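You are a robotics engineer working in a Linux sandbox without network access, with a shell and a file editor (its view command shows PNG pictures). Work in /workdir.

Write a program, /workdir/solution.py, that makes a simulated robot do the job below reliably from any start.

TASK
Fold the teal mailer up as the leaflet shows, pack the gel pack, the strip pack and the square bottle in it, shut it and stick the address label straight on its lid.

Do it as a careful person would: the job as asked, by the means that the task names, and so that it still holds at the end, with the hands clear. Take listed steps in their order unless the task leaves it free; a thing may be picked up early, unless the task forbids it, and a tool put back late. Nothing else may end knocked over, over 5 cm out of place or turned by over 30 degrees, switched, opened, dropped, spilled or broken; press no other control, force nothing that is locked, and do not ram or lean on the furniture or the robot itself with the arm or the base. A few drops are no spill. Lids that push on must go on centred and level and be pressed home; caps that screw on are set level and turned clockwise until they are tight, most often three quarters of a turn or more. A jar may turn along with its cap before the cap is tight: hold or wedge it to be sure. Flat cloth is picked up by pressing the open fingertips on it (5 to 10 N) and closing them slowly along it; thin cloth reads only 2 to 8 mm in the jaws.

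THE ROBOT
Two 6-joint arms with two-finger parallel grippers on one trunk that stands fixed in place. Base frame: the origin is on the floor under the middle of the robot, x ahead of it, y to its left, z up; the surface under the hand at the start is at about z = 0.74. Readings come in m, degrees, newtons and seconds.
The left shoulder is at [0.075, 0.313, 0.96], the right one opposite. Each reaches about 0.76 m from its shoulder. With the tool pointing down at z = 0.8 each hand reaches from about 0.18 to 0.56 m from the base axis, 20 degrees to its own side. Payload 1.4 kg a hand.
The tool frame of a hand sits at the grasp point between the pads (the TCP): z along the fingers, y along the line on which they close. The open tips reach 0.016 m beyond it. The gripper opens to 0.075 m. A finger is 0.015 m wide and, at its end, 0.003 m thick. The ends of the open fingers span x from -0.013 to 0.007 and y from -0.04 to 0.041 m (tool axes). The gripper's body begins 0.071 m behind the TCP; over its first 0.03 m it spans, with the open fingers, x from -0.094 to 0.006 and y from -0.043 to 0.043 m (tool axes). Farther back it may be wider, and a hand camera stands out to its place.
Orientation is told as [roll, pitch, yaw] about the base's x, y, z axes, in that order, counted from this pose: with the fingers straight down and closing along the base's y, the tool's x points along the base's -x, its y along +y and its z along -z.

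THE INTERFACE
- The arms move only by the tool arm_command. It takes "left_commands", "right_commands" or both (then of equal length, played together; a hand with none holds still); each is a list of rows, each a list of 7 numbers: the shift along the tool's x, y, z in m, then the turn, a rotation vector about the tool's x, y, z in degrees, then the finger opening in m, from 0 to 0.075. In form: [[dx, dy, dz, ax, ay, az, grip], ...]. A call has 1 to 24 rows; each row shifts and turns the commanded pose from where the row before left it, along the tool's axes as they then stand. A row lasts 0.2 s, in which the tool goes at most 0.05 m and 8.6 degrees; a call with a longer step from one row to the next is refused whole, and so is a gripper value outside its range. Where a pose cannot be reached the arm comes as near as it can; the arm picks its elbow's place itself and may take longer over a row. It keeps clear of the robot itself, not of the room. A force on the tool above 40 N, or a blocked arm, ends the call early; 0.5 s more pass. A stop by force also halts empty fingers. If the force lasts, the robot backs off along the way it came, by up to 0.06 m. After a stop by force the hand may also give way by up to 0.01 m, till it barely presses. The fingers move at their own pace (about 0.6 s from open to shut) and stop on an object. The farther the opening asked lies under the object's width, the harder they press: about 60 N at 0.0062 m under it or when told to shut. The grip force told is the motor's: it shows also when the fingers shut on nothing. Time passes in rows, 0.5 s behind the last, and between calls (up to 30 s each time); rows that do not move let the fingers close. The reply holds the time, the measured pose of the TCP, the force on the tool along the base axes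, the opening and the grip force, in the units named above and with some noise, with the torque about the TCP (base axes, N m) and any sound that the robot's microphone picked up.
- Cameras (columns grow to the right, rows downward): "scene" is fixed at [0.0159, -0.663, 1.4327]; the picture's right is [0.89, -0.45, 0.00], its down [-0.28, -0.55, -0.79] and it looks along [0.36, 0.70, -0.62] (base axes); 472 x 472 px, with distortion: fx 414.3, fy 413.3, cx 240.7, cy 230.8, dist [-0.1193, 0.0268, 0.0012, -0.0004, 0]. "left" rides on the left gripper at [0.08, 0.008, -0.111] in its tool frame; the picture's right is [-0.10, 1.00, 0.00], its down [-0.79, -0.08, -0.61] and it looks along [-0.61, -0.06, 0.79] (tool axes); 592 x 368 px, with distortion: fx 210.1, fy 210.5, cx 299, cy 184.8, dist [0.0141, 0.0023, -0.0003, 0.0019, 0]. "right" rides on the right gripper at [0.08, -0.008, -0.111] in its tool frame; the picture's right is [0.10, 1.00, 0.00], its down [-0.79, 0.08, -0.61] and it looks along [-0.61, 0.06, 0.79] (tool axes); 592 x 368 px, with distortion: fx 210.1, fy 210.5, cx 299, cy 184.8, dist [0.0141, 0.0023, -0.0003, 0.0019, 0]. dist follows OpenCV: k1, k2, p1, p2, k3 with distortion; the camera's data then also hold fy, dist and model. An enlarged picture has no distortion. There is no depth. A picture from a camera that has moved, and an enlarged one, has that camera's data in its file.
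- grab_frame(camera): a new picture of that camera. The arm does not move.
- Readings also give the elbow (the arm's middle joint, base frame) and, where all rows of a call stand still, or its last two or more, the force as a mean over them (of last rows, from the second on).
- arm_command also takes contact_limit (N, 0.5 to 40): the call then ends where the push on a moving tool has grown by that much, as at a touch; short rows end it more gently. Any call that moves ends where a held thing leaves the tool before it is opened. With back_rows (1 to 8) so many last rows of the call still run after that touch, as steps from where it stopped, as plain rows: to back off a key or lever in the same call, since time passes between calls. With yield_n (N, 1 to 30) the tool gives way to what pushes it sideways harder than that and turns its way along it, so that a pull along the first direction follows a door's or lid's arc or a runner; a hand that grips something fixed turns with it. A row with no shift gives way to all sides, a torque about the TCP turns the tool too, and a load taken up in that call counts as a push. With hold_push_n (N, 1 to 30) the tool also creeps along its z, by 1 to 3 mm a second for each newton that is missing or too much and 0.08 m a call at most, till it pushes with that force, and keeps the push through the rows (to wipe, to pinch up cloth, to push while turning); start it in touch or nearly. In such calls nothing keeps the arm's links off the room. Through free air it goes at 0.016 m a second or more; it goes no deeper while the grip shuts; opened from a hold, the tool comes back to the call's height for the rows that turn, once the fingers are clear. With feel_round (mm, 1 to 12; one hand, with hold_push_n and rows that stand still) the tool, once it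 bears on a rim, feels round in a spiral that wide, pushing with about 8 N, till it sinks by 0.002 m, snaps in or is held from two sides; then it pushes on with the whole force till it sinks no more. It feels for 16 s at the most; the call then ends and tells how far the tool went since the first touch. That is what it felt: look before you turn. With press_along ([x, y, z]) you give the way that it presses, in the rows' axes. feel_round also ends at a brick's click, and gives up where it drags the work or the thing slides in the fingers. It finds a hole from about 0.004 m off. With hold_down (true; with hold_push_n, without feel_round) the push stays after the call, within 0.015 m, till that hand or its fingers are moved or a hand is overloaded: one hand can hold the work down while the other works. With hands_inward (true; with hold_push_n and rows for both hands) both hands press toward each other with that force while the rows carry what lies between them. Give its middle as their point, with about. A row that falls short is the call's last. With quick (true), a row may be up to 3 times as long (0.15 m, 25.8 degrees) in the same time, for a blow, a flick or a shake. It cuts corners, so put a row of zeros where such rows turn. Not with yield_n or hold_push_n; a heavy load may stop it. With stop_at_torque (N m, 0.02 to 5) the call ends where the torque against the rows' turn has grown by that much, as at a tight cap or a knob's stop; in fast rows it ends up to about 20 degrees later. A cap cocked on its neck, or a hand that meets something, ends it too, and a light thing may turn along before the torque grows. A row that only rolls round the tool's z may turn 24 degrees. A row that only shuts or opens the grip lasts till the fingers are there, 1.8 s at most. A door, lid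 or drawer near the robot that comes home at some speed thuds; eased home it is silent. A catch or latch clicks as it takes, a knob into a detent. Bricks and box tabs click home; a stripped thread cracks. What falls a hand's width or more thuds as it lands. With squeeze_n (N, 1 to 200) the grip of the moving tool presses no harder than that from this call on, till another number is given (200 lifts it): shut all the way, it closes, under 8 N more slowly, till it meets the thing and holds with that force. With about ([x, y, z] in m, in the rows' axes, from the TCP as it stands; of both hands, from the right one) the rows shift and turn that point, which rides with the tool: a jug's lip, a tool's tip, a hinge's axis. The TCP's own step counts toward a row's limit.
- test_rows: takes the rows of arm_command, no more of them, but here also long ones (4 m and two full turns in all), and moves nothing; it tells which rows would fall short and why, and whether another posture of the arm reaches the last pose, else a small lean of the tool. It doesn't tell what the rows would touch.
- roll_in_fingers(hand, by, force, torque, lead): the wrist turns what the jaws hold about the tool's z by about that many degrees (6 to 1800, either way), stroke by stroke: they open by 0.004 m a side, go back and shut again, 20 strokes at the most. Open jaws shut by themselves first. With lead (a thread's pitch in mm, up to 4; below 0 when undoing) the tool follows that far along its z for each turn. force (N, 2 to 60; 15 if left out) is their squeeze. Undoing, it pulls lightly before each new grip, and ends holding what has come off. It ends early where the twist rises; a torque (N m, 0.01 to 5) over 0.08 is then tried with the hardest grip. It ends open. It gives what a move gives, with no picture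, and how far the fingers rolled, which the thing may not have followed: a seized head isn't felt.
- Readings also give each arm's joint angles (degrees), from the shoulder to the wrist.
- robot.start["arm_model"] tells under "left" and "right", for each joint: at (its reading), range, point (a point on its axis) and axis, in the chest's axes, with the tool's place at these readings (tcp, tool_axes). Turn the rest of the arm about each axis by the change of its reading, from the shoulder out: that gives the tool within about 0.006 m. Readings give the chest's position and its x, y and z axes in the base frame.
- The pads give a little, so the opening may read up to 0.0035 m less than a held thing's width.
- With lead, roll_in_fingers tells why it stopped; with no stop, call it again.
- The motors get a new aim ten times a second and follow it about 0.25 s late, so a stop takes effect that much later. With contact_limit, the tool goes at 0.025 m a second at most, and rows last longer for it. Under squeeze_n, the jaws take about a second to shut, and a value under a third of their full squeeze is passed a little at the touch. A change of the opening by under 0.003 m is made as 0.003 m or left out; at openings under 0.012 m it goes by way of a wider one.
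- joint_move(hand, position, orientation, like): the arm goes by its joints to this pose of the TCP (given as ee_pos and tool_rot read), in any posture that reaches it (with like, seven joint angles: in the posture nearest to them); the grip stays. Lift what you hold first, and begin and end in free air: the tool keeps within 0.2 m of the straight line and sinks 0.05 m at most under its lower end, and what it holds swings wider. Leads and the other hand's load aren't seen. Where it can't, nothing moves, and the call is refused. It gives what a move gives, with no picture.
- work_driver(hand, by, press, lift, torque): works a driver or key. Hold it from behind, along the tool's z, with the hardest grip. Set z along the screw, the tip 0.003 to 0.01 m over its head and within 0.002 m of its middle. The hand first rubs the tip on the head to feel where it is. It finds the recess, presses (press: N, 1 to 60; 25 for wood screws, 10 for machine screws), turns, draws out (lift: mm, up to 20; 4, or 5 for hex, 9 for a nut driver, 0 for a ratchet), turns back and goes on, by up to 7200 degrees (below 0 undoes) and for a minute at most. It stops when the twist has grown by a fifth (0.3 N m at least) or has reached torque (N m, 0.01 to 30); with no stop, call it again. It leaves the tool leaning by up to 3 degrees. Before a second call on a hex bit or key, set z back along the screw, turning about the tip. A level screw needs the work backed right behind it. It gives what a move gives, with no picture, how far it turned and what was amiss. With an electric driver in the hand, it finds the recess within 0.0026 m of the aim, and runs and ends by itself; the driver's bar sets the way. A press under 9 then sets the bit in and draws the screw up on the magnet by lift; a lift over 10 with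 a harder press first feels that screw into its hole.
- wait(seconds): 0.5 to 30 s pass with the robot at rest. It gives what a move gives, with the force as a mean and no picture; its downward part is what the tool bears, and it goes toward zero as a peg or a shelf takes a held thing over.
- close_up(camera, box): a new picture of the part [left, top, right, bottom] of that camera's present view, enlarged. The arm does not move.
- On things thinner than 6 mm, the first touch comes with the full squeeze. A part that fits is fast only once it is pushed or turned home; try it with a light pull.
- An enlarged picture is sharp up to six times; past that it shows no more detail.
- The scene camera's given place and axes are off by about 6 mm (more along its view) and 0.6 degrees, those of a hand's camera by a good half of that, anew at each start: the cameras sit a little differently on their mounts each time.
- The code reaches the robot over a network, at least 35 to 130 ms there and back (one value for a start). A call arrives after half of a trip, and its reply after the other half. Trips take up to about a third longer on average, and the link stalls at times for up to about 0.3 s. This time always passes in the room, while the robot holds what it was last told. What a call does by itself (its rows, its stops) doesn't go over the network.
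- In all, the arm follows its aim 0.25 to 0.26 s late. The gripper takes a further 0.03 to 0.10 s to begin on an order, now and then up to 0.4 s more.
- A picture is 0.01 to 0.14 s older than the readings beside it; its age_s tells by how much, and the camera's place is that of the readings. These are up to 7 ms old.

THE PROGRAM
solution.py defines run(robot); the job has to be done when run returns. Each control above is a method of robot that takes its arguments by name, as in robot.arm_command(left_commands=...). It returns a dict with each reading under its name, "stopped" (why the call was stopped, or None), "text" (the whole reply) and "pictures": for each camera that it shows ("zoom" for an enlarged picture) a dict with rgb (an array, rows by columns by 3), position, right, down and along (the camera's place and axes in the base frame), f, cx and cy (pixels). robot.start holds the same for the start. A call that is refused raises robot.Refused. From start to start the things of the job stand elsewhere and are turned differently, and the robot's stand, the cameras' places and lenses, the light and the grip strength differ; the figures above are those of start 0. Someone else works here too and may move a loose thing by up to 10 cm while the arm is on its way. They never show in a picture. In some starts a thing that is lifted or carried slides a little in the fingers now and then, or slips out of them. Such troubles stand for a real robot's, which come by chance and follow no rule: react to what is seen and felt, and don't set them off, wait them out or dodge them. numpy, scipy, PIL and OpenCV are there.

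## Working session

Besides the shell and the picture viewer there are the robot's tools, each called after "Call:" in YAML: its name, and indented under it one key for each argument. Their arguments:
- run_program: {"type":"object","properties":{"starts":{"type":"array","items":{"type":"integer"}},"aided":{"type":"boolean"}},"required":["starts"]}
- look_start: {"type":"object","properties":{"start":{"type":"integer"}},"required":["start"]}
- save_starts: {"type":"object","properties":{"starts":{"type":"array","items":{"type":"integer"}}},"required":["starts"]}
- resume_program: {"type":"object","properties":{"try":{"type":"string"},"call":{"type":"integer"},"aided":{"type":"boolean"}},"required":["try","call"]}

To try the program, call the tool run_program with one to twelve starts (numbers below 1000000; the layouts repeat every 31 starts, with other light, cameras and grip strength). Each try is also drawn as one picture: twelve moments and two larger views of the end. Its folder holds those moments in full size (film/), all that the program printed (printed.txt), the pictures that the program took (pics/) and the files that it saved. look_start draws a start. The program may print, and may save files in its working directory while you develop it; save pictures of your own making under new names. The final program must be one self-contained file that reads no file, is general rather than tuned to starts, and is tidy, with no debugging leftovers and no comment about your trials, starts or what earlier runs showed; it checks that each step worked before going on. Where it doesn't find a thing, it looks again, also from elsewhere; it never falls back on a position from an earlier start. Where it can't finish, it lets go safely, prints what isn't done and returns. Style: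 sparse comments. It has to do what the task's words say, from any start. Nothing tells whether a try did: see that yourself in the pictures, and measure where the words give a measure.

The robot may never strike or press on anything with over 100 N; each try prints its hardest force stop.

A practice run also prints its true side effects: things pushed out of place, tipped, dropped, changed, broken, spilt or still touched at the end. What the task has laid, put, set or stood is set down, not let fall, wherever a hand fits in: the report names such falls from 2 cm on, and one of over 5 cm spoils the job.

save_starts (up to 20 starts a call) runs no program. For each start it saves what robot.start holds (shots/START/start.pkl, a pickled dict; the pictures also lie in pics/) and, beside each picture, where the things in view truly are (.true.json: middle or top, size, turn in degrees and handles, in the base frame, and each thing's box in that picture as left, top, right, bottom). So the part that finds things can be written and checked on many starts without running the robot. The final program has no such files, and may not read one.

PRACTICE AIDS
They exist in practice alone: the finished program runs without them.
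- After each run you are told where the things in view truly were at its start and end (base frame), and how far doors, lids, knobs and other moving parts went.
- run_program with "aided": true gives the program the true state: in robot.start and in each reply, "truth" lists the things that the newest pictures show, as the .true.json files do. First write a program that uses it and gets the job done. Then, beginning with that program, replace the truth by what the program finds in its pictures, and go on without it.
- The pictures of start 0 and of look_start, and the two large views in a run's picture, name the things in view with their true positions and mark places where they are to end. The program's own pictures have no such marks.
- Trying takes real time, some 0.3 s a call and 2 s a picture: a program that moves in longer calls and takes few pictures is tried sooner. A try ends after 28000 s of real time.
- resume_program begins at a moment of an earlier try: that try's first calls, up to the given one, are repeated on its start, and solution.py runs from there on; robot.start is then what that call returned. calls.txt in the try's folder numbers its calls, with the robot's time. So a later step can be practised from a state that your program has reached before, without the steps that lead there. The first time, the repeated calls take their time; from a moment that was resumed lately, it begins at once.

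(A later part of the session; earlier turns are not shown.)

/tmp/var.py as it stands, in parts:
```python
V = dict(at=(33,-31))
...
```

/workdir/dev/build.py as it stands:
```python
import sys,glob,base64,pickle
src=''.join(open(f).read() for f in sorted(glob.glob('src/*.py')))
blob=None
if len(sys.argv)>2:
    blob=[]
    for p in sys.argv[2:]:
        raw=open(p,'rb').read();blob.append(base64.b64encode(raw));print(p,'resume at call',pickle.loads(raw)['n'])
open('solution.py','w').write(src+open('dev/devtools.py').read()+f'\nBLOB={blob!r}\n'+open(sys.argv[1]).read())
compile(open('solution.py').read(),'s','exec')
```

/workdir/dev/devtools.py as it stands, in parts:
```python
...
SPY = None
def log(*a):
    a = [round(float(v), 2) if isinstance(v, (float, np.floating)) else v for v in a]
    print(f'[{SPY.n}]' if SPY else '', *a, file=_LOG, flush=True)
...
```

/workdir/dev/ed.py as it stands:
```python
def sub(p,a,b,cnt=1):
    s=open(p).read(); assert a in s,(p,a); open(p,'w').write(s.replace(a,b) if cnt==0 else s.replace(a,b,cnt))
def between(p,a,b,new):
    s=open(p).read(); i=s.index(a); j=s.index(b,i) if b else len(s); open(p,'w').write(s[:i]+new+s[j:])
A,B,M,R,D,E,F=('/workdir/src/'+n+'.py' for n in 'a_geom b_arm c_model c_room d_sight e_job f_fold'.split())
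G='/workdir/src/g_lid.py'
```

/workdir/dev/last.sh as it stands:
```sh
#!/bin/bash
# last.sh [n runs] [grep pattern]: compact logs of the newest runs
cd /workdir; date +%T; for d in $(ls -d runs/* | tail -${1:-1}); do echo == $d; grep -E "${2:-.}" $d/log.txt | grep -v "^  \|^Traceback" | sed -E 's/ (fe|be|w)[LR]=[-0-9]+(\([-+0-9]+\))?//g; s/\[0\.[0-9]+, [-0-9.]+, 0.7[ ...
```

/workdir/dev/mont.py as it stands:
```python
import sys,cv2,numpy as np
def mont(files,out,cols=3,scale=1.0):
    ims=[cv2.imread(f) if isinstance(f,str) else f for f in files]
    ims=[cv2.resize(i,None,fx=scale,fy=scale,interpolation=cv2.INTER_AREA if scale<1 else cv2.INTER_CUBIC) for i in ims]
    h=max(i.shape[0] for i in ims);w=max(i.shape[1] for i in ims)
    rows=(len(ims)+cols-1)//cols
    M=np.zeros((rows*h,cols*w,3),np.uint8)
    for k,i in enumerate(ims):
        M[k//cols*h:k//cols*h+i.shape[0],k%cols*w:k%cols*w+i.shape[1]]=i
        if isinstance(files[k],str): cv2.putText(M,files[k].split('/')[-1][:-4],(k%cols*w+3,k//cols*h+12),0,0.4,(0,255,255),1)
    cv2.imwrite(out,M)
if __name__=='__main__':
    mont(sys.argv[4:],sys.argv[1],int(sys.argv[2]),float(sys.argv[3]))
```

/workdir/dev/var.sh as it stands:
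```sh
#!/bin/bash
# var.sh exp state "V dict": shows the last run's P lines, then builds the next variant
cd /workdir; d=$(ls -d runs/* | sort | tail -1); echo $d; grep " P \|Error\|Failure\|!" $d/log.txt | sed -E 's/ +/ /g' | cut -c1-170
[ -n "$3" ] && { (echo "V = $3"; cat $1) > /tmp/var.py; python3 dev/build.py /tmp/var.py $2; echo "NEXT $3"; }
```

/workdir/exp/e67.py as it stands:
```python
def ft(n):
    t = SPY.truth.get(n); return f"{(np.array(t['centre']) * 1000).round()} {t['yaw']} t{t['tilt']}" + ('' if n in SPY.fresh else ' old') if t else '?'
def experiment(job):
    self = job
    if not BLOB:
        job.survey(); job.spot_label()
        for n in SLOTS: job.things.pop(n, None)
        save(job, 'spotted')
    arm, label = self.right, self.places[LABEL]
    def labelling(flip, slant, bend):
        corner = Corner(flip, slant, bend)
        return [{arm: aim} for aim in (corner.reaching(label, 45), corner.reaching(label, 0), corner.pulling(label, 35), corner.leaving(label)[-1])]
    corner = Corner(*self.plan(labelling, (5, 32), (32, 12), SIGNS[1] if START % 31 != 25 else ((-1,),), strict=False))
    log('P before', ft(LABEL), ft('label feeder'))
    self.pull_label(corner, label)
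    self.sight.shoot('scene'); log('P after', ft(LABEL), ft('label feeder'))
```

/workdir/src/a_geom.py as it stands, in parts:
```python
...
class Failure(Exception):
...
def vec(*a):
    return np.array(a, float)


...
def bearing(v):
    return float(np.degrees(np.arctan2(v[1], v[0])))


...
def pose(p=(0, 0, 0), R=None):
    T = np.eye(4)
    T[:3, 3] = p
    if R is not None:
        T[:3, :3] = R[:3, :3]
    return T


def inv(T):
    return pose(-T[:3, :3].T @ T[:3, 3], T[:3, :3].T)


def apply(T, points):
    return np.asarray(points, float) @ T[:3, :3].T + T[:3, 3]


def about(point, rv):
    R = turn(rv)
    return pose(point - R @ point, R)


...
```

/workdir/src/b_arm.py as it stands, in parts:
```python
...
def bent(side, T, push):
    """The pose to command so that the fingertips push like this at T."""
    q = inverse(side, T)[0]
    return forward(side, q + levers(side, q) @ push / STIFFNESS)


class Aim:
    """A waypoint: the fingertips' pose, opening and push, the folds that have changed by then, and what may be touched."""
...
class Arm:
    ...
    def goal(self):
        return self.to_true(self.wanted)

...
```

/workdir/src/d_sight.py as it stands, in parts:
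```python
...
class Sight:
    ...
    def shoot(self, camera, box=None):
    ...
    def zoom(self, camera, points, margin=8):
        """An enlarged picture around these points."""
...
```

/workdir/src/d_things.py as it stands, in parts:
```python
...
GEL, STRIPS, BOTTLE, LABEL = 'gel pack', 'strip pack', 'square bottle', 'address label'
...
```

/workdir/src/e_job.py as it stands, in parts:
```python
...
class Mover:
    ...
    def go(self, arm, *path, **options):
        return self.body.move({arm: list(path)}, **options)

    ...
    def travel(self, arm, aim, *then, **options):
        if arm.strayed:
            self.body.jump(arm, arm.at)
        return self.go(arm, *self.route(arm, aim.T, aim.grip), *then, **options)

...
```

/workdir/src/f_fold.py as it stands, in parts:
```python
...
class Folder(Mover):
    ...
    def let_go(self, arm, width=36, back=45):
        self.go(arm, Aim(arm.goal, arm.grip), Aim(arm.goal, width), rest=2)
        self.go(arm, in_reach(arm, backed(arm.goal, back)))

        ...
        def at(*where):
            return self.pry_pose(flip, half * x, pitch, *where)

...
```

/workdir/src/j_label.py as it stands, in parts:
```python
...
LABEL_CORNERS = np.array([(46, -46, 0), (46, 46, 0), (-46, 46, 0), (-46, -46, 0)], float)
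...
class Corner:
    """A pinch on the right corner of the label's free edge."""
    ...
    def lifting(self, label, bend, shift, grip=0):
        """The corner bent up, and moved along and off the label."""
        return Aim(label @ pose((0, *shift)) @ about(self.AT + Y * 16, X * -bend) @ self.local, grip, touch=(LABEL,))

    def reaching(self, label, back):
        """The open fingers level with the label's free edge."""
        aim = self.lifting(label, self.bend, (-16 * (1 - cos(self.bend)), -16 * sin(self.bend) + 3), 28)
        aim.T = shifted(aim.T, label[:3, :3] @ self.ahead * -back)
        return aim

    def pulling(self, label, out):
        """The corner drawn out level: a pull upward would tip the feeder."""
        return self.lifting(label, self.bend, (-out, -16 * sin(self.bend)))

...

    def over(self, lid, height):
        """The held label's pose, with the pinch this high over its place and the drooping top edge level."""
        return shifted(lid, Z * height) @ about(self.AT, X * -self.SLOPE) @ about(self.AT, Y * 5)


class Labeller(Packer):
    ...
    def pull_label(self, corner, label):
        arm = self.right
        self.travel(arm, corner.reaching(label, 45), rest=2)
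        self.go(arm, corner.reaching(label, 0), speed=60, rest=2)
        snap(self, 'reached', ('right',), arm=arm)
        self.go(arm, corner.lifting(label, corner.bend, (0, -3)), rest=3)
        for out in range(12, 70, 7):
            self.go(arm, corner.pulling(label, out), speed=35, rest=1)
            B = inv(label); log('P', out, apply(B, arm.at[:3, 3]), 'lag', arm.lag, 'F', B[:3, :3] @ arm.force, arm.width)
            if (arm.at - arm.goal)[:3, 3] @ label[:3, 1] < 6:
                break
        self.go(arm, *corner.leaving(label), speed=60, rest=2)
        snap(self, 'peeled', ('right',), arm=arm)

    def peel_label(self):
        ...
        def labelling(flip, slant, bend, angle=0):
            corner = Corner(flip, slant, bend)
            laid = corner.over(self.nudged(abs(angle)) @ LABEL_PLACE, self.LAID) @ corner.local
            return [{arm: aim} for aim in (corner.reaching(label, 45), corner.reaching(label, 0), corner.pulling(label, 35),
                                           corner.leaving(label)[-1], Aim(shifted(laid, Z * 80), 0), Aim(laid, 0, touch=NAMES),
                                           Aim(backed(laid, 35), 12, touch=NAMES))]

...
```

```bash
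cd /workdir && W=200 dev/last.sh 5 " P |plan lab|Fail|Error|!"; rm -f pics/m.png; python3 dev/mont.py pics/m.png 5 0.5 $(for t in reached peeled; do for d in $(ls -d runs/* | tail -5); do ls $d/s*$t.jpg; done; done)
```

```text
12:27:57
== runs/110_start170
[32] plan labelling [1 5 32] [30 72 156 50 50 50] 0.0 
[32] P before [517 -391 815] -56.0 t0 [548 -370 777] -56.0 t0
[37] P 12 [32.2 -35 6.5] lag 8.54 F [-0.3 -3 -0.3] 0.0
[40] P after [528 -385 853] -56.0 t23 [544 -377 798] -56.0 t23
== runs/110_start20
[32] plan labelling [1 5 32] [13 72 69 50 50 50] 0.0 
[32] P before [499 -391 815] -114.0 t0 [533 -406 777] -114.0 t0
[38] P 12 [32.4 -28.8 6.2] lag 13.43 F [3.7 -11.6 6.3] 0.2
[39] P 19 [33.8 -34.2 5.3] lag 14.53 F [4.7 -16.3 9.4] 0.2
[40] P 26 [35.4 -42.6 6.5] lag 13.94 F [3.4 -14.1 7.8] 0.2
[41] P 33 [36.7 -48.7 5.7] lag 14.7 F [3.3 -14.2 7.6] 0.2
[42] P 40 [38 -55.2 5.9] lag 15.61 F [2.9 -13.8 7.4] 0.2
[43] P 47 [38.8 -63.2 5.1] lag 14.77 F [2.3 -12.9 6.7] 0.2
[44] P 54 [38.8 -69.8 5.3] lag 15.15 F [2.4 -13.6 7.5] 0.2
[45] P 61 [40.3 -76.4 5.4] lag 16.12 F [2.2 -13.2 8.1] 0.2
[46] P 68 [40.4 -84.1 5.5] lag 15.6 F [1.6 -11.6 7.3] 0.2
[49] P after [510 -399 923] -109.0 t51 [481 -395 777] -114.0 t0
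== runs/110_start25
[32] plan labelling [-1 -6 31] [6 70 193 50 50 50] 0.0 
[32] P before [613 -503 815] -80.0 t0 [649 -497 777] -80.0 t0
[38] P 12 [34.6 -30.8 9.9] lag 14.12 F [-5.8 -11.7 7.3] 0.4
[39] P 19 [33.9 -33.4 10.4] lag 17.77 F [-9.2 -18.6 10.5] 0.4
[40] P 26 [34.7 -51.1 6.3] lag 7.45 F [-2.7 -5.3 2.8] 0.4
[43] P after [633 -506 926] -77.0 t33 [645 -497 777] -81.0 t0
== runs/110_start77
[32] plan labelling [1 5 32] [30 72 156 50 50 50] 0.0 
[32] P before [517 -391 815] -56.0 t0 [548 -370 777] -56.0 t0
[37] P 12 [32.4 -30.8 4.3] lag 10.55 F [-0.2 -5.2 1 ] 0.1
[38] P 19 [32.5 -31.7 4.4] lag 16.29 F [-1.3 -8.7 1.5] 0.1
[39] P 26 [32 -32.6 4.8] lag 22.18 F [-1.5 -11.6 2.1] 0.1
[40] P 33 [35.9 -55.6 3.4] lag 7.33 F [-1.3 -3.6 -0.5] 0.1
[43] P after [532 -386 919] -53.0 t52 [548 -370 777] -55.0 t0
== runs/110_start9
[32] plan labelling [1 5 32] [32 72 207 50 29 50] 0.0 
[32] P before [645 -225 815] -93.0 t0 [682 -227 777] -93.0 t0
[37] P 12 [33.9 -33.1 3.4] lag 8.22 F [1.9 -7.3 3.9] 0.0
[38] P 19 [35.5 -36.4 3.4] lag 11.84 F [3.1 -13.5 6.3] 0.0
[39] P 26 [36.5 -43.1 3.1] lag 12.24 F [3.3 -14.8 6.7] 0.0
[40] P 33 [37.8 -51.1 3.4] lag 11.88 F [3 -14.8 7.1] 0.0
[41] P 40 [38.6 -56.7 3.6] lag 13.52 F [3.4 -16.1 7.7] 0.0
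[42] P 47 [39.4 -64.6 3.2] lag 12.97 F [3 -16 7.2] 0.0
[43] P 54 [40 -70.8 3.4] lag 13.99 F [3 -16.2 7.4] 0.0
[44] P 61 [34.6 -86.5 5.7] lag 6.72 F [0.7 -3.5 1.2] 0.0
[47] P after [664 -223 912] -89.0 t53 [647 -233 777] -95.0 t0
```

View /workdir/pics/m.png

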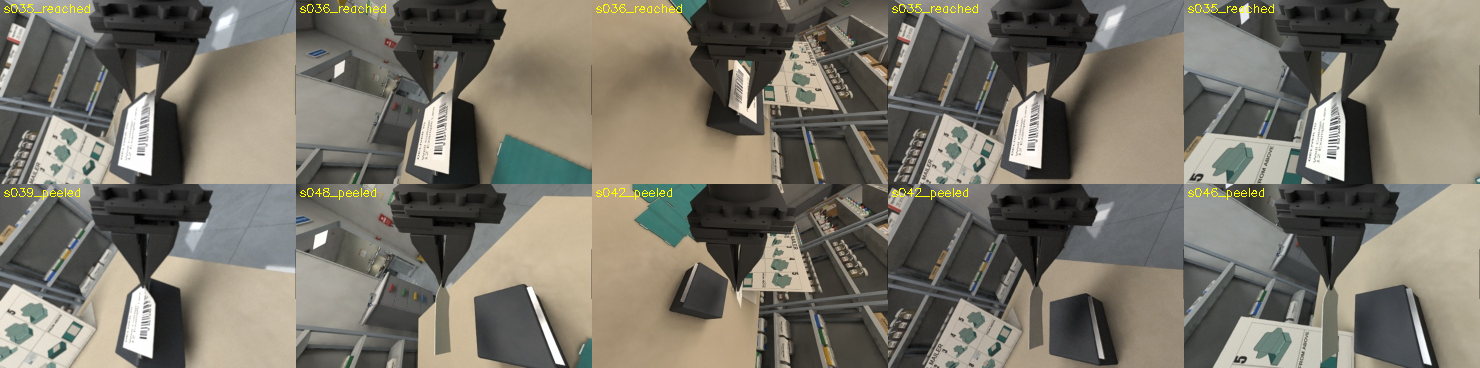

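```bash
cd /workdir && ls -d runs/09[89]* runs/10[0-3]*; for d in runs/10[1-3]*; do echo == $d; grep -h "^V = " $d/solution.py | cut -c1-200; grep " P " $d/log.txt | sed -E 's/ +/ /g' | cut -c1-150; done; for d in runs/098* runs/099*; do echo == $d; grep " P \|peeled" $d/log.txt | sed -E 's/ +/ /g' | cut -c1-150 | head -12; done | head -70
```

```text
runs/098_start108
runs/098_start139
runs/098_start170
runs/098_start25
runs/098_start72
runs/098_start77
runs/099_start108
runs/099_start170
runs/099_start25
runs/100_start108
runs/101_start108
runs/102_start108
runs/103_start108
== runs/101_start108
V = dict(at=(33,-38))
[4] P reached [ 30.4 -39.7 0.7] F [-0.1 1.4 -1. ] L [ 517. -391. 815.] -56.0 t0 Fd [ 548. -370. 777.] -56.0 t0
[6] P shut [ 30.5 -36.3 9.4] F [ 0.6 1.9 -2.1] L [ 517. -390. 822.] -56.0 t0 Fd [ 548. -370. 777.] -56.0 t0
[8] P p0 [ 30. -32.8 15.4] F [ 0.1 0.2 -0.9] L [ 517. -389. 825.] -56.0 t0 Fd [ 548. -370. 777.] -56.0 t0
[10] P p1 [ 29.8 -29.2 19.6] F [-0.4 0. 0. ] L [ 517. -387. 828.] -56.0 t0 Fd [ 548. -370. 777.] -56.0 t0
[12] P p2 [ 30.2 -28.8 21.3] F [ 0.1 -0.1 3.6] L [ 517. -387. 828.] -55.0 t0 Fd [ 548. -370. 777.] -56.0 t0
[14] P p3 [ 29.6 -27.4 22.3] F [-0.3 -0.4 6.5] L [ 517. -387. 828.] -55.0 t0 Fd [ 548. -370. 777.] -55.0 t0
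[16] P p4 [ 26.6 -25.9 36.7] F [1. 1.7 4.3] L [ 517. -385. 835.] -55.0 t25 Fd [ 548. -370. 777.] -55.0 t0
== runs/102_start108
V = dict(at=(15,-31))
[4] P reached [ 13.4 -33. 1.4] F [ 0.2 2.1 -1.2] L [ 517. -391. 815.] -56.0 t0 Fd [ 548. -370. 777.] -56.0 t0
[6] P shut [ 14.2 -29.6 6.3] F [-0. 1.4 -1.4] L [ 517. -390. 823.] -55.0 t0 Fd [ 548. -370. 777.] -55.0 t0
[8] P p0 [ 13.6 -26.9 10.9] F [-0.6 -0.5 -0.3] L [ 517. -389. 826.] -55.0 t0 Fd [ 548. -370. 777.] -55.0 t0
[10] P p1 [ 13.5 -24.2 14. ] F [-0.7 -0.5 2.4] L [ 517. -388. 828.] -55.0 t0 Fd [ 548. -370. 777.] -55.0 t0
[12] P p2 [ 13.3 -24. 15. ] F [-0.4 -0.4 6.1] L [ 517. -387. 828.] -55.0 t0 Fd [ 548. -370. 777.] -55.0 t0
[14] P p3 [ 13.3 -23.7 15.6] F [-0.5 -0.4 8. ] L [ 517. -387. 828.] -56.0 t0 Fd [ 548. -370. 777.] -56.0 t0
[16] P p4 [ 12.4 -23.4 17.8] F [-0.3 0.2 9.3] L [ 517. -387. 828.] -56.0 t0 Fd [ 548. -370. 777.] -56.0 t0
[18] P p5 [ 11.8 -24.1 22.2] F [-0.2 1.2 9.8] L [ 517. -387. 829.] -56.0 t0 Fd [ 548. -370. 777.] -56.0 t0
== runs/103_start108
V = dict(at=(33,-31),path=[(20,(-3,-2),30),(15,(-10,-2),15),(15,(-18,0),15),(15,(-26,2),15),(15,(-34,4),15),(15,(-44,6),15)])
[4] P reached [ 31.2 -32.7 1.7] F [ 0.2 2. -1.5] L [ 517. -391. 815.] -56.0 t0 Fd [ 548. -370. 777.] -56.0 t0
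[6] P shut [ 30.8 -29.6 6.4] F [ 0.3 1.6 -1.5] L [ 517. -390. 823.] -55.0 t0 Fd [ 548. -370. 777.] -55.0 t0
[8] P p0 [ 32.7 -33.5 2.5] F [0.7 0.1 0.7] L [ 517. -391. 820.] -55.0 t0 Fd [ 548. -370. 777.] -55.0 t0
[10] P p1 [ 32.9 -34.4 0.9] F [-0.3 -4.2 1.3] L [ 517. -391. 819.] -55.0 t0 Fd [ 548. -370. 777.] -55.0 t0
[12] P p2 [ 33. -35.2 1.9] F [ -2.9 -10.3 0.7] L [ 517. -391. 819.] -55.0 t0 Fd [ 548. -370. 777.] -55.0 t0
[14] P p3 [ 40.9 -58.3 3.9] F [-0.8 -0.2 1.2] L [ 505. -413. 820.] -59.0 t3 Fd [ 548. -371. 777.] -56.0 t0
[16] P p4 [ 33.5 -65.1 6.3] F [ 0.4 -0.5 1. ] L [ 495. -410. 821.] -58.0 t5 Fd [ 548. -371. 777.] -56.0 t0
[18] P p5 [ 33.4 -74.1 8.4] F [ 0.5 -1. 1.1] L [ 488. -415. 822.] -58.0 t7 Fd [ 548. -371. 777.] -56.0 t0
== runs/098_start108
[35] P reached [ 30.5 -32.6 1.4] F [ 0.5 1.9 -0.9] L [ 517. -391. 815.] -56.0 t0 Fd [ 548. -370. 777.] -56.0 t0
[37] P shut [ 30.5 -32.7 8.4] F [ 1. 3.7 -2. ] L [ 518. -390. 823.] -55.0 t0 Fd [ 548. -370. 777.] -55.0 t0
[39] P p0 [ 30. -29.7 13.6] F [ 0.5 1.8 -1.1] L [ 518. -389. 826.] -55.0 t0 Fd [ 548. -370. 777.] -55.0 t0
[41] P p1 [ 29.5 -25.1 18.4] F [0.1 1.5 2.9] L [ 518. -387. 828.] -55.0 t0 Fd [ 548. -370. 777.] -55.0 t0
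[43] P p2 [ 28.6 -22.4 25.7] F [-0.3 1.6 10.3] L [ 518. -386. 833.] -55.0 t12 Fd [ 548. -370. 777.] -55.0 t0
[45] P p3 [33.2 4.5 94.3] F [ 0.4 -0.6 1.3] L [ 540. -378. 878.] -50.0 t57 Fd [ 548. -370. 777.] -55.0 t0
[47] P p4 [ 32.2 -2.5 127.4] F [ 0.3 -0.8 1. ] L [ 535. -379. 915.] -49.0 t51 Fd [ 548. -370. 777.] -55.0 t0
== runs/098_start139
[37] P reached [ 33.7 -30.7 4.9] F [ 0.5 1.9 -1.5] L [ 517. -391. 815.] -56.0 t0 Fd [ 548. -370. 777.] -56.0 t0
[39] P shut [ 34.4 -28.9 6.2] F [-0. 1.4 -1.3] L [ 517. -390. 823.] -56.0 t0 Fd [ 548. -370. 777.] -56.0 t0
[41] P p0 [ 33.9 -26.3 10.3] F [-0.6 -0.4 -0.1] L [ 517. -389. 826.] -56.0 t0 Fd [ 548. -370. 777.] -56.0 t0
[43] P p1 [ 33.3 -23.2 14.1] F [-0.9 0.1 4. ] L [ 517. -387. 828.] -56.0 t0 Fd [ 548. -370. 777.] -56.0 t0
[45] P p2 [32.2 -1.8 47.4] F [0.2 0. 2.2] L [ 532. -377. 845.] -54.0 t36 Fd [ 548. -370. 777.] -56.0 t0
[47] P p3 [33.1 4. 91.3] F [ 0.4 -0.6 1.4] L [ 534. -378. 881.] -51.0 t58 Fd [ 548. -370. 777.] -56.0 t0
[49] P p4 [ 34.1 -1.8 126.8] F [ 0.4 -0.8 1.5] L [ 531. -382. 918.] -50.0 t52 Fd [ 548. -370. 777.] -56.0 t0
== runs/098_start170
== runs/098_start25
[35] P reached [ 31.7 -30.8 3.8] F [ 3.7 5. -3.6] L [ 613. -503. 815.] -80.0 t0 Fd [ 649. -497. 777.] -80.0 t0
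[37] P shut [ 32.5 -28.3 10.2] F [ 5.2 7.5 -5.5] L [ 613. -503. 823.] -79.0 t0 Fd [ 649. -497. 777.] -79.0 t0
[39] P p0 [ 32.4 -25.8 14.4] F [-1.6 -1.7 1.5] L [ 613. -503. 826.] -79.0 t0 Fd [ 649. -497. 777.] -79.0 t0
[41] P p1 [ 31.9 -22.8 17.1] F [-1.4 -0.2 1.6] L [ 613. -502. 828.] -79.0 t0 Fd [ 649. -497. 777.] -79.0 t0
[43] P p2 [ 27.3 -24.2 20.6] F [-2.9 -1.2 6.9] L [ 611. -500. 829.] -81.0 t0 Fd [ 648. -496. 777.] -81.0 t0
[45] P p3 [ 24.6 -26.9 24.8] F [-3.2 -1. 9.7] L [ 610. -499. 828.] -82.0 t0 Fd [ 647. -495. 777.] -82.0 t0
[47] P p4 [ 10.2 -40.7 27.4] F [-3.2 -2.8 14.4] L [ 602. -489. 828.] -89.0 t0 Fd [ 639. -488. 778.] -89.0 t0
== runs/098_start72
[35] P reached [ 32.5 -31.6 4.3] F [-0.1 1.6 -0.8] L [ 502. -387. 815.] -74.0 t0 Fd [ 537. -377. 777.] -74.0 t0
[37] P shut [ 33.6 -29.1 8.2] F [-0.2 2.7 -2.5] L [ 502. -387. 823.] -74.0 t0 Fd [ 538. -377. 777.] -74.0 t0
[39] P p0 [ 33.8 -26.5 12.1] F [-0.3 -0.2 -0. ] L [ 502. -386. 826.] -74.0 t0 Fd [ 538. -377. 777.] -74.0 t0
[41] P p1 [ 30.2 -23.1 28. ] F [-0.4 1.7 -0.5] L [ 502. -384. 835.] -74.0 t28 Fd [ 538. -377. 777.] -74.0 t0
[43] P p2 [33.1 -0.4 60.6] F [-0.2 -0.2 0.7] L [ 518. -381. 851.] -72.0 t51 Fd [ 538. -377. 777.] -74.0 t0
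[45] P p3 [32.1 3.1 93.8] F [ 0.4 -0.6 1.7] L [ 519. -379. 882.] -69.0 t59 Fd [ 538. -377. 777.] -74.0 t0
[47] P p4 [ 33.1 -3.3 128.5] F [ 0.1 -0.8 1.5] L [ 517. -381. 919.] -69.0 t52 Fd [ 538. -377. 777.] -74.0 t0
== runs/098_start77
[35] P reached [ 30.7 -30.4 1.7] F [ 0.7 1.2 -0.8] L [ 517. -391. 815.] -56.0 t0 Fd [ 548. -370. 777.] -56.0 t0
[37] P shut [ 30.2 -28. 5.6] F [ 0.3 0.7 -0.8] L [ 517. -390. 823.] -56.0 t0 Fd [ 548. -370. 777.] -56.0 t0
[39] P p0 [ 30. -25.8 9.5] F [ 0.1 -0.6 0.9] L [ 517. -389. 826.] -56.0 t0 Fd [ 548. -370. 777.] -56.0 t0
[41] P p1 [ 29.4 -23.1 12.6] F [-0.4 -0.2 4.9] L [ 517. -387. 828.] -56.0 t0 Fd [ 548. -370. 777.] -56.0 t0
[43] P p2 [33.8 -2.2 56.8] F [-0. 0.7 1.3] L [ 534. -385. 850.] -55.0 t48 Fd [ 548. -370. 777.] -56.0 t0
[45] P p3 [33.2 4.2 92.1] F [ 1.1 -0. 1.9] L [ 536. -383. 882.] -52.0 t58 Fd [ 548. -370. 777.] -56.0 t0
[47] P p4 [ 33.6 -2.5 125.5] F [ 0.5 -0.6 1.6] L [ 533. -386. 918.] -51.0 t51 Fd [ 548. -370. 777.] -56.0 t0
== runs/099_start108
[37] P p1 [ 28.4 -23.8 15.4] F [-0.4 0.1 4.4] L [ 517. -387. 828.] -55.0 t0 Fd [ 548. -370. 777.] -55.0 t0
[40] P up3 [ 30. -25.7 15.4] F [0.9 0.8 5.4] L [ 517. -387. 828.] -55.0 t0 Fd [ 548. -370. 777.] -55.0 t0
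[43] P back [ 28.4 -22.6 15.9] F [1.2 4.1 5.9] L [ 517. -387. 828.] -55.0 t0 Fd [ 548. -370. 777.] -55.0 t0
[46] P back2 [ 28.1 -22.2 16.1] F [1.3 6.7 6.3] L [ 517. -387. 828.] -55.0 t0 Fd [ 548. -370. 777.] -55.0 t0
[49] P diag [ 27.3 -22.7 15.6] F [-2.5 3.8 6.4] L [ 517. -387. 828.] -55.0 t0 Fd [ 548. -370. 777.] -55.0 t0
[52] P in [ 26.3 -23.9 15.5] F [-3.5 -0.3 6.8] L [ 517. -387. 828.] -55.0 t0 Fd [ 548. -370. 777.] -55.0 t0
[55] P out [ 31.4 -26. 15.8] F [5.7 0.3 6.3] L [ 518. -387. 828.] -55.0 t0 Fd [ 548. -370. 777.] -55.0 t0
[58] P steep [ 28. -17.5 20.3] F [0.9 5. 4.4] L [ 518. -385. 830.] -55.0 t0 Fd [ 548. -370. 777.] -55.0 t0
[61] P low [ 29.5 -29.4 11.8] F [1. 5.9 4.8] L [ 518. -389. 824.] -55.0 t0 Fd [ 548. -370. 777.] -55.0 t0
[64] P away [ 31.7 -32.7 11.1] F [ 0.4 -0.1 4.1] L [ 518. -389. 824.] -55.0 t0 Fd [ 548. -370. 777.] -55.0 t0
[67] P up8 [ 29.4 -22. 20.1] F [0.7 4.4 9. ] L [ 519. -387. 830.] -55.0 t1 Fd [ 549. -370. 779.] -55.0 t1
[70] P up12 [ 29.3 -17.9 25.9] F [ 1.2 4.3 12.1] L [ 522. -385. 833.] -55.0 t4 Fd [ 550. -369. 781.] -55.0 t4
== runs/099_start170
[37] P p1 [ 29.7 -23.6 14.4] F [0.1 0.7 4. ] L [ 517. -387. 828.] -55.0 t0 Fd [ 548. -370. 777.] -55.0 t0
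[40] P up3 [ 29.6 -23.9 14.7] F [0.7 0.6 4.7] L [ 517. -388. 828.] -55.0 t0 Fd [ 548. -370. 777.] -55.0 t0
[43] P back [ 29.4 -22.9 15.2] F [0.6 3.6 6. ] L [ 517. -388. 828.] -55.0 t0 Fd [ 548. -370. 777.] -55.0 t0
[46] P back2 [ 29.1 -21.8 15.5] F [1.1 6.6 6.4] L [ 517. -387. 828.] -55.0 t0 Fd [ 548. -370. 777.] -55.0 t0
[49] P diag [ 28.3 -22.4 15.1] F [-2.7 3.6 6.5] L [ 517. -387. 828.] -55.0 t0 Fd [ 548. -370. 777.] -55.0 t0
[52] P in [ 27.4 -23.7 15.1] F [-3.2 0.4 6.5] L [ 517. -388. 828.] -55.0 t0 Fd [ 548. -370. 777.] -55.0 t0
[55] P out [ 32.5 -26. 15.1] F [5.7 0.8 5.7] L [ 517. -388. 828.] -55.0 t0 Fd [ 548. -370. 777.] -55.0 t0
[58] P steep [ 29.1 -17.5 19.7] F [1.1 5. 5.1] L [ 517. -385. 830.] -55.0 t0 Fd [ 548. -370. 777.] -55.0 t0
[61] P low [ 30.7 -28.9 11.1] F [0.2 5.8 4.1] L [ 517. -390. 824.] -55.0 t0 Fd [ 548. -370. 777.] -55.0 t0
[64] P away [ 33. -32. 10.9] F [ 0.3 -0.7 4.4] L [ 517. -390. 824.] -55.0 t0 Fd [ 548. -370. 777.] -55.0 t0
[67] P up8 [ 30.5 -21.2 20.8] F [1. 4.5 9. ] L [ 519. -386. 831.] -55.0 t2 Fd [ 549. -370. 779.] -55.0 t2
[70] P up12 [ 30.5 -19. 24.3] F [ 1. 4.1 12.4] L [ 521. -385. 833.] -55.0 t3 Fd [ 550. -369. 781.] -55.0 t3
== runs/099_start25
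[37] P p1 [ 30.6 -22.1 16.3] F [-1.6 -0.8 2. ] L [ 613. -502. 828.] -80.0 t0 Fd [ 649. -497. 777.] -80.0 t0
[40] P up3 [ 32.4 -23. 16.9] F [0.9 1.8 1.7] L [ 613. -502. 828.] -80.0 t0 Fd [ 649. -497. 777.] -80.0 t0
```

```bash
cd /workdir && cat > /tmp/ed1.py <<'E'
exec(open('dev/ed.py').read())
J='/workdir/src/j_label.py'
between(J,"    def pulling(self, label, out):","    def over(self, lid",'''    def tugging(self, label, force):
        """The corner pulled up and a little outward, the way in which the feeder neither tips nor slides easily."""
        return Aim(bent(-1, self.lifting(label, 55, (2, 1)).T, label[:3, :3] @ vec(0, -0.37, 0.93) * force), 0, touch=(LABEL,))

    def leaving(self, label):
        return [self.lifting(label, bend, shift) for bend, shift in ((50, (0, 75)), (40, (25, 120)))]

''')
sub(J,"corner.pulling(label, 35)","corner.tugging(label, 20)")
between(J,"        for out in range(12, 70, 7):","        self.go(arm, *corner.leaving(label)","""        for force in (14, 19, 24, 30):
            self.go(arm, corner.tugging(label, 2), speed=40, spin=20, rest=1)
            self.go(arm, corner.tugging(label, force), speed=240, spin=42, rest=3)
            B = inv(label); self.sight.shoot('right'); t = SPY.truth['label feeder']; log('P', force, apply(B, arm.at[:3, 3]), apply(B, arm.goal[:3, 3]), 'lag', arm.lag, 'F', B[:3, :3] @ arm.force, t['centre'], t['yaw'], t['tilt'])
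            if (arm.goal - arm.at)[2, 3] < 12:
                break
        else:
            self.go(arm, corner.lifting(label, corner.bend, (0, -3)), speed=40)
            self.let_go(arm, 28)
            raise Failure('the label does not come off its feeder')
""")
E
python3 /tmp/ed1.py; sed -i 's/corner.pulling(label, 35)/corner.tugging(label, 20)/' exp/e67.py; python3 dev/build.py exp/e67.py runs/110_start{170,25,9,20}/state_spotted.pkl
```

```text
runs/110_start170/state_spotted.pkl resume at call 32
runs/110_start25/state_spotted.pkl resume at call 32
runs/110_start9/state_spotted.pkl resume at call 32
runs/110_start20/state_spotted.pkl resume at call 32
```

Call:
resume_program:
  try: "110_start170"
  call: 32
  aided: true

```text
start 170: the program ran to its end; ended at 78 s after 20 calls; force stops 0; side effects: wj label is still touched; picture: runs/111_start170/film.png
truly, at the start (base frame, m): teal mailer middle [0.474, 0.003, 0.741], turned -87.0 degrees; gel pack middle [0.664, 0.285, 0.748], turned 114.0 degrees; teal mailer inside top [0.478, 0.003, 0.743], turned -87.0 degrees; strip pack middle [0.473, 0.314, 0.748], turned -19.0 degrees; square bottle middle [0.421, 0.43, 0.755], turned -115.0 degrees; address label middle [0.517, -0.391, 0.815], turned -56.0 degrees; teal mailer front wall middle [0.392, 0.0, 0.741], turned to 0.0 degrees (shut 90.0, open 0.0); teal mailer right front ear middle [0.398, -0.119, 0.741], turned to -0.0 degrees (shut 90.0, open 0.0); teal mailer left front ear middle [0.388, 0.118, 0.741], turned to -0.0 degrees (shut 90.0, open 0.0); teal mailer right outer wall middle [0.48, -0.124, 0.741], turned to -0.0 degrees (shut 90.0, open 0.0); teal mailer right wall top middle [0.481, -0.156, 0.741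], turned to 0.0 degrees (shut 90.0, open 0.0); teal mailer right inner wall middle [0.483, -0.188, 0.741], turned to 0.0 degrees (shut 90.0, open 0.0); teal mailer left outer wall middle [0.469, 0.131, 0.741], turned to -0.0 degrees (shut 90.0, open 0.0); teal mailer left wall top middle [0.467, 0.163, 0.741], turned to 0.0 degrees (shut 90.0, open 0.0); teal mailer back wall middle [0.557, 0.007, 0.741], turned to -0.0 degrees (shut 90.0, open 0.0); teal mailer right back ear middle [0.561, -0.112, 0.741], turned to 0.0 degrees (shut 90.0, open 0.0)
truly, at the end (base frame, m): teal mailer middle [0.474, 0.003, 0.741], turned -87.0 degrees; gel pack middle [0.664, 0.285, 0.748], turned 114.0 degrees; teal mailer inside top [0.478, 0.003, 0.743], turned -87.0 degrees; strip pack middle [0.473, 0.314, 0.748], turned -19.0 degrees; square bottle middle [0.421, 0.43, 0.755], turned -115.0 degrees; address label middle [0.495, -0.413, 0.824], turned -57.0 degrees; label feeder middle [0.526, -0.394, 0.777], turned -57.0 degrees; teal mailer left front ear middle [0.388, 0.118, 0.741], turned to -0.0 degrees (shut 90.0, open 0.0); teal mailer right inner wall middle [0.483, -0.188, 0.741], turned to 0.0 degrees (shut 90.0, open 0.0); teal mailer left inner wall middle [0.466, 0.195, 0.741], turned to 0.0 degrees (shut 90.0, open 0.0); teal mailer left wall top middle [0.467, 0.163, 0.741], turned to 0.0 degrees (shut 90.0, open 0.0); teal mailer left outer wall middle [0.469, 0.131, 0.741], turned to -0.0 degrees (shut 90.0, open 0.0); teal mailer right wall top middle [0.481, -0.156, 0.741], turned to 0.0 degrees (shut 90.0, open 0.0); teal mailer right outer wall middle [0.48, -0.124, 0.741], turned to -0.0 degrees (shut 90.0, open 0.0); teal mailer right front ear middle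 [0.398, -0.119, 0.741], turned to -0.0 degrees (shut 90.0, open 0.0); teal mailer right back ear middle [0.561, -0.112, 0.741], turned to 0.0 degrees (shut 90.0, open 0.0)
truly, parts that move: teal mailer front wall turns from 90 (shut) to 0 (open) degrees: 0 at the start, 0 to 0 on the way, 0 at the end; teal mailer right front ear turns from 90 (shut) to 0 (open) degrees: -0 at the start, -0 to -0 on the way, -0 at the end; teal mailer left front ear turns from 90 (shut) to 0 (open) degrees: -0 at the start, -0 to -0 on the way, -0 at the end; teal mailer right outer wall turns from 90 (shut) to 0 (open) degrees: -0 at the start, -0 to -0 on the way, -0 at the end; teal mailer right wall top turns from 90 (shut) to 0 (open) degrees: 0 at the start, 0 to 0 on the way, 0 at the end; teal mailer right inner wall turns from 90 (shut) to 0 (open) degrees: 0 at the start, 0 to 0 on the way, 0 at the end; teal mailer left outer wall turns from 90 (shut) to 0 (open) degrees: -0 at the start, -0 to -0 on the way, -0 at the end; teal mailer left wall top turns from 90 (shut) to 0 (open) degrees: 0 at the start, 0 to 0 on the way, 0 at the end
EXC
```

Call:
resume_program:
  try: "110_start25"
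  call: 32
  aided: true

```text
start 25: the program ran to its end; ended at 67 s after 11 calls; force stops 0; side effects: wj label is still touched; picture: runs/112_start25/film.png
truly, at the start (base frame, m): teal mailer middle [0.461, -0.19, 0.741], turned -86.0 degrees; gel pack middle [0.649, 0.195, 0.748], turned 21.0 degrees; teal mailer inside top [0.465, -0.189, 0.743], turned -86.0 degrees; strip pack middle [0.532, 0.152, 0.748], turned -115.0 degrees; square bottle middle [0.396, 0.109, 0.755], turned -140.0 degrees; address label middle [0.613, -0.503, 0.815], turned -80.0 degrees; teal mailer front wall middle [0.379, -0.196, 0.741], turned to 0.0 degrees (shut 90.0, open 0.0); teal mailer right front ear middle [0.389, -0.314, 0.741], turned to -0.0 degrees (shut 90.0, open 0.0); teal mailer left front ear middle [0.371, -0.077, 0.741], turned to -0.0 degrees (shut 90.0, open 0.0); teal mailer right outer wall middle [0.471, -0.317, 0.741], turned to -0.0 degrees (shut 90.0, open 0.0); teal mailer left outer wall middle [0.452, -0.063, 0.741], turned to -0.0 degrees (shut 90.0, open 0.0); teal mailer right wall top middle [0.473, -0.349, 0.741], turned to 0.0 degrees (shut 90.0, open 0.0); teal mailer back wall middle [0.544, -0.184, 0.741], turned to -0.0 degrees (shut 90.0, open 0.0); teal mailer left wall top middle [0.449, -0.03, 0.741], turned to 0.0 degrees (shut 90.0, open 0.0); teal mailer right inner wall middle [0.475, -0.381, 0.741], turned to 0.0 degrees (shut 90.0, open 0.0); teal mailer right back ear middle [0.551, -0.302, 0.741], turned to 0.0 degrees (shut 90.0, open 0.0)
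truly, at the end (base frame, m): teal mailer middle [0.461, -0.19, 0.741], turned -86.0 degrees; gel pack middle [0.649, 0.195, 0.748], turned 21.0 degrees; teal mailer inside top [0.465, -0.189, 0.743], turned -86.0 degrees; strip pack middle [0.532, 0.152, 0.748], turned -115.0 degrees; square bottle middle [0.396, 0.109, 0.755], turned -140.0 degrees; address label middle [0.599, -0.489, 0.838], turned -86.0 degrees; label feeder middle [0.631, -0.487, 0.785], turned -86.0 degrees; teal mailer right inner wall middle [0.475, -0.381, 0.741], turned to 0.0 degrees (shut 90.0, open 0.0); teal mailer right wall top middle [0.473, -0.349, 0.741], turned to 0.0 degrees (shut 90.0, open 0.0); teal mailer right back ear middle [0.551, -0.302, 0.741], turned to 0.0 degrees (shut 90.0, open 0.0); teal mailer right outer wall middle [0.471, -0.317, 0.741], turned to -0.0 degrees (shut 90.0, open 0.0); teal mailer right lid wing middle [0.634, -0.285, 0.741], turned to 0.0 degrees (shut 90.0, open 0.0); teal mailer right front ear middle [0.389, -0.314, 0.741], turned to -0.0 degrees (shut 90.0, open 0.0); teal mailer back wall middle [0.544, -0.184, 0.741], turned to -0.0 degrees (shut 90.0, open 0.0); teal mailer lid middle [0.625, -0.178, 0.741], turned to -0.0 degrees (shut 90.0, open 0.0); teal mailer left inner wall middle [0.447, 0.001, 0.741], turned to 0.0 degrees (shut 90.0, open 0.0)
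truly, parts that move: teal mailer front wall turns from 90 (shut) to 0 (open) degrees: 0 at the start, 0 to 0 on the way, 0 at the end; teal mailer right front ear turns from 90 (shut) to 0 (open) degrees: -0 at the start, -0 to -0 on the way, -0 at the end; teal mailer left front ear turns from 90 (shut) to 0 (open) degrees: -0 at the start, -0 to -0 on the way, -0 at the end; teal mailer right outer wall turns from 90 (shut) to 0 (open) degrees: -0 at the start, -0 to -0 on the way, -0 at the end; teal mailer left outer wall turns from 90 (shut) to 0 (open) degrees: -0 at the start, -0 to -0 on the way, -0 at the end; teal mailer right wall top turns from 90 (shut) to 0 (open) degrees: 0 at the start, 0 to 0 on the way, 0 at the end; teal mailer back wall turns from 90 (shut) to 0 (open) degrees: -0 at the start, -0 to -0 on the way, -0 at the end; teal mailer left wall top turns from 90 (shut) to 0 (open) degrees: 0 at the start, 0 to 0 on the way, 0 at the end
```

Call:
resume_program:
  try: "110_start20"
  call: 32
  aided: true

```text
start 20: the program ran to its end; ended at 82 s after 21 calls; force stops 0; side effects: none; picture: runs/113_start20/film.png
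truly, at the start (base frame, m): teal mailer middle [0.358, -0.155, 0.742], turned -56.0 degrees; gel pack middle [0.423, 0.174, 0.748], turned -161.0 degrees; teal mailer inside top [0.362, -0.153, 0.743], turned -56.0 degrees; strip pack middle [0.388, 0.281, 0.748], turned 96.0 degrees; square bottle middle [0.313, 0.133, 0.755], turned -64.0 degrees; address label middle [0.499, -0.391, 0.815], turned -114.0 degrees; teal mailer front wall middle [0.29, -0.202, 0.742], turned to -0.0 degrees (shut 90.0, open 0.0); teal mailer right front ear middle [0.358, -0.299, 0.742], turned to -0.0 degrees (shut 90.0, open 0.0); teal mailer right outer wall middle [0.43, -0.26, 0.742], turned to -0.0 degrees (shut 90.0, open 0.0); teal mailer back wall middle [0.427, -0.108, 0.742], turned to -0.0 degrees (shut 90.0, open 0.0); teal mailer right wall top middle [0.449, -0.287, 0.742], turned to -0.0 degrees (shut 90.0, open 0.0); teal mailer left front ear middle [0.224, -0.103, 0.742], turned to -0.0 degrees (shut 90.0, open 0.0); teal mailer right back ear middle [0.493, -0.207, 0.742], turned to -0.0 degrees (shut 90.0, open 0.0); teal mailer left outer wall middle [0.286, -0.05, 0.742], turned to -0.0 degrees (shut 90.0, open 0.0); teal mailer left inner wall middle [0.25, 0.003, 0.742], turned to -0.0 degrees (shut 90.0, open 0.0); teal mailer right inner wall middle [0.467, -0.313, 0.742], turned to -0.0 degrees (shut 90.0, open 0.0)
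truly, at the end (base frame, m): teal mailer middle [0.358, -0.155, 0.742], turned -56.0 degrees; gel pack middle [0.423, 0.174, 0.748], turned -161.0 degrees; teal mailer inside top [0.362, -0.153, 0.743], turned -56.0 degrees; strip pack middle [0.388, 0.281, 0.748], turned 96.0 degrees; square bottle middle [0.313, 0.133, 0.755], turned -64.0 degrees; address label middle [0.501, -0.391, 0.816], turned -116.0 degrees; label feeder middle [0.527, -0.402, 0.777], turned -115.0 degrees; teal mailer right inner wall middle [0.467, -0.313, 0.742], turned to -0.0 degrees (shut 90.0, open 0.0); teal mailer right front ear middle [0.358, -0.299, 0.742], turned to -0.0 degrees (shut 90.0, open 0.0); teal mailer right wall top middle [0.449, -0.287, 0.742], turned to -0.0 degrees (shut 90.0, open 0.0); teal mailer right outer wall middle [0.43, -0.26, 0.742], turned to -0.0 degrees (shut 90.0, open 0.0); teal mailer right back ear middle [0.493, -0.207, 0.742], turned to -0.0 degrees (shut 90.0, open 0.0); teal mailer front wall middle [0.29, -0.202, 0.742], turned to -0.0 degrees (shut 90.0, open 0.0); teal mailer right lid wing middle [0.556, -0.151, 0.742], turned to -0.0 degrees (shut 90.0, open 0.0); teal mailer back wall middle [0.427, -0.108, 0.742], turned to -0.0 degrees (shut 90.0, open 0.0); teal mailer lid middle [0.494, -0.062, 0.742], turned to -0.0 degrees (shut 90.0, open 0.0)
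truly, parts that move: teal mailer front wall turns from 90 (shut) to 0 (open) degrees: -0 at the start, -0 to -0 on the way, -0 at the end; teal mailer right front ear turns from 90 (shut) to 0 (open) degrees: -0 at the start, -0 to -0 on the way, -0 at the end; teal mailer right outer wall turns from 90 (shut) to 0 (open) degrees: -0 at the start, -0 to -0 on the way, -0 at the end; teal mailer back wall turns from 90 (shut) to 0 (open) degrees: -0 at the start, -0 to -0 on the way, -0 at the end; teal mailer right wall top turns from 90 (shut) to 0 (open) degrees: -0 at the start, -0 to -0 on the way, -0 at the end; teal mailer left front ear turns from 90 (shut) to 0 (open) degrees: -0 at the start, -0 to -0 on the way, -0 at the end; teal mailer right back ear turns from 90 (shut) to 0 (open) degrees: -0 at the start, -0 to -0 on the way, -0 at the end; teal mailer left outer wall turns from 90 (shut) to 0 (open) degrees: -0 at the start, -0 to -0 on the way, -0 at the end
EXC
```

```bash
cd /workdir && W=200 dev/last.sh 3 " P |plan lab|Fail|Error|!"
```

```text
12:36:20
== runs/111_start170
[1] plan labelling [1 5 32] [30 72 156 50 50 50] 0.0 
[1] P before [517 -391 815] -56.0 t0 [548 -370 777] -56.0 t0
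[8] P 14 [30 -25.8 14.6] [40.1 -19.2 63.1] lag 49.88 F [1 -5.1 14.9] 0
[11] P 19 [31.1 -24.2 21.2] [41.7 -18.8 80.8] lag 60.73 F [1.6 -6 17.7] 3
[14] P 24 [31.4 -24.3 27.6] [42.9 -18.8 98.6] lag 72.07 F [1.4 -7.4 20.3] 7
[17] P 30 [36.8 -30.9 44.2] [43.5 -19.2 120.1] lag 77.04 F [0.6 -5.7 19.9] 17
<run_path>.Failure: the label does not come off its feeder
== runs/112_start25
[1] plan labelling [-1 -24 32] [6 53 209 50 50 50] 0.0 
[1] P before [613 -503 815] -80.0 t0 [649 -497 777] -80.0 t0
[7] ! arm_command stopped in row 6 (right hand): the arm was blocked; the commanded pose []
[8] P 14 [34.7 -24.6 15.5] [34.7 -24.6 15.5] lag 0.0 F [0 0 0] 0
[11] P after [599 -489 838] -86.0 t8 [631 -487 785] -86.0 t8
== runs/113_start20
[1] plan labelling [1 5 32] [13 72 69 50 50 50] 0.0 
[1] P before [499 -391 815] -114.0 t0 [533 -406 777] -114.0 t0
[9] P 14 [31.5 -22.4 12.3] [17.5 6.8 65.8] lag 61.98 F [1.4 -6.5 17.1] 0
[12] P 19 [31.3 -21.2 16 ] [12.1 15.1 85.5] lag 80.04 F [0.9 -7.6 19.3] 2
[15] P 24 [29.8 -14.7 27.3] [6.7 22.1 105.8] lag 88.89 F [-0.2 -6.4 19.6] 7
[18] P 30 [26.9 -8.9 40.9] [0.4 29.1 130.8] lag 100.23 F [-0.6 -8.1 21.2] 15
<run_path>.Failure: the label does not come off its feeder
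```

```bash
cd /workdir && grep -n "steep" exp/e62.py | cut -c1-250; cat > exp/e68.py <<'E'
def ft(n):
    t = SPY.truth.get(n); return f"{(np.array(t['centre']) * 1000).round()} {t['yaw']} t{t['tilt']}" + ('' if n in SPY.fresh else ' old') if t else '?'
def experiment(job):
    self = job
    arm, label = self.right, self.places[LABEL]
    Corner.AT = vec(*V['at'], 0)
    corner = Corner(V.get('flip', 1), V.get('slant', 5), V.get('bend', 32))
    self.travel(arm, corner.reaching(label, 45), rest=2)
    def tell(tag):
        shot = self.sight.zoom('right', apply(label, LABEL_CORNERS * 1.1), 10); cv2.imwrite(f's{SPY.n:03d}_{tag}.jpg', np.ascontiguousarray(shot.rgb[..., ::-1]).astype('u1'))
        B = inv(label); z = B[:3, :3] @ arm.at[:3, 2]
        log('P', tag, apply(B, arm.at[:3, 3]), 'bend', round(bearing((z[1], -z[2]))), 'F', B[:3, :3] @ arm.force, 'L', ft(LABEL), 'Fd', ft('label feeder'))
        return SPY.truth[LABEL]['tilt'] > 12
    self.go(arm, corner.reaching(label, 0), speed=60, rest=2); tell('reached')
    self.go(arm, corner.lifting(label, corner.bend, (0, -3)), rest=3); tell('shut')
    r = -15.3 - V['at'][1]
    for k, (bend, shift) in enumerate(V['path']):
        T = label @ pose((0, *shift)) @ about(vec(0, -15.3, 0), X * -bend) @ corner.local
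        self.go(arm, Aim(T, 0), speed=V.get('speed', 25), spin=20, rest=1)
        if tell(f'p{k}'): break
E
dev/var.sh exp/e68.py runs/110_start170/state_spotted.pkl "dict(at=(33,-31),path=[(50,(0,0)),(65,(0,0)),(80,(0,0)),(95,(0,2)),(95,(2,8)),(95,(3,14)),(95,(4,20)),(95,(5,26))])" | tail -1
```

```text
27:                            ('steep', 75, (0, 4, 3)), ('low', 35, (0, 4, 3)), ('away', 35, (0, -4, 3)), ('up8', 55, (0, 3, 8)), ('up12', 55, (0, 4, 12))]:
NEXT dict(at=(33,-31),path=[(50,(0,0)),(65,(0,0)),(80,(0,0)),(95,(0,2)),(95,(2,8)),(95,(3,14)),(95,(4,20)),(95,(5,26))])
```

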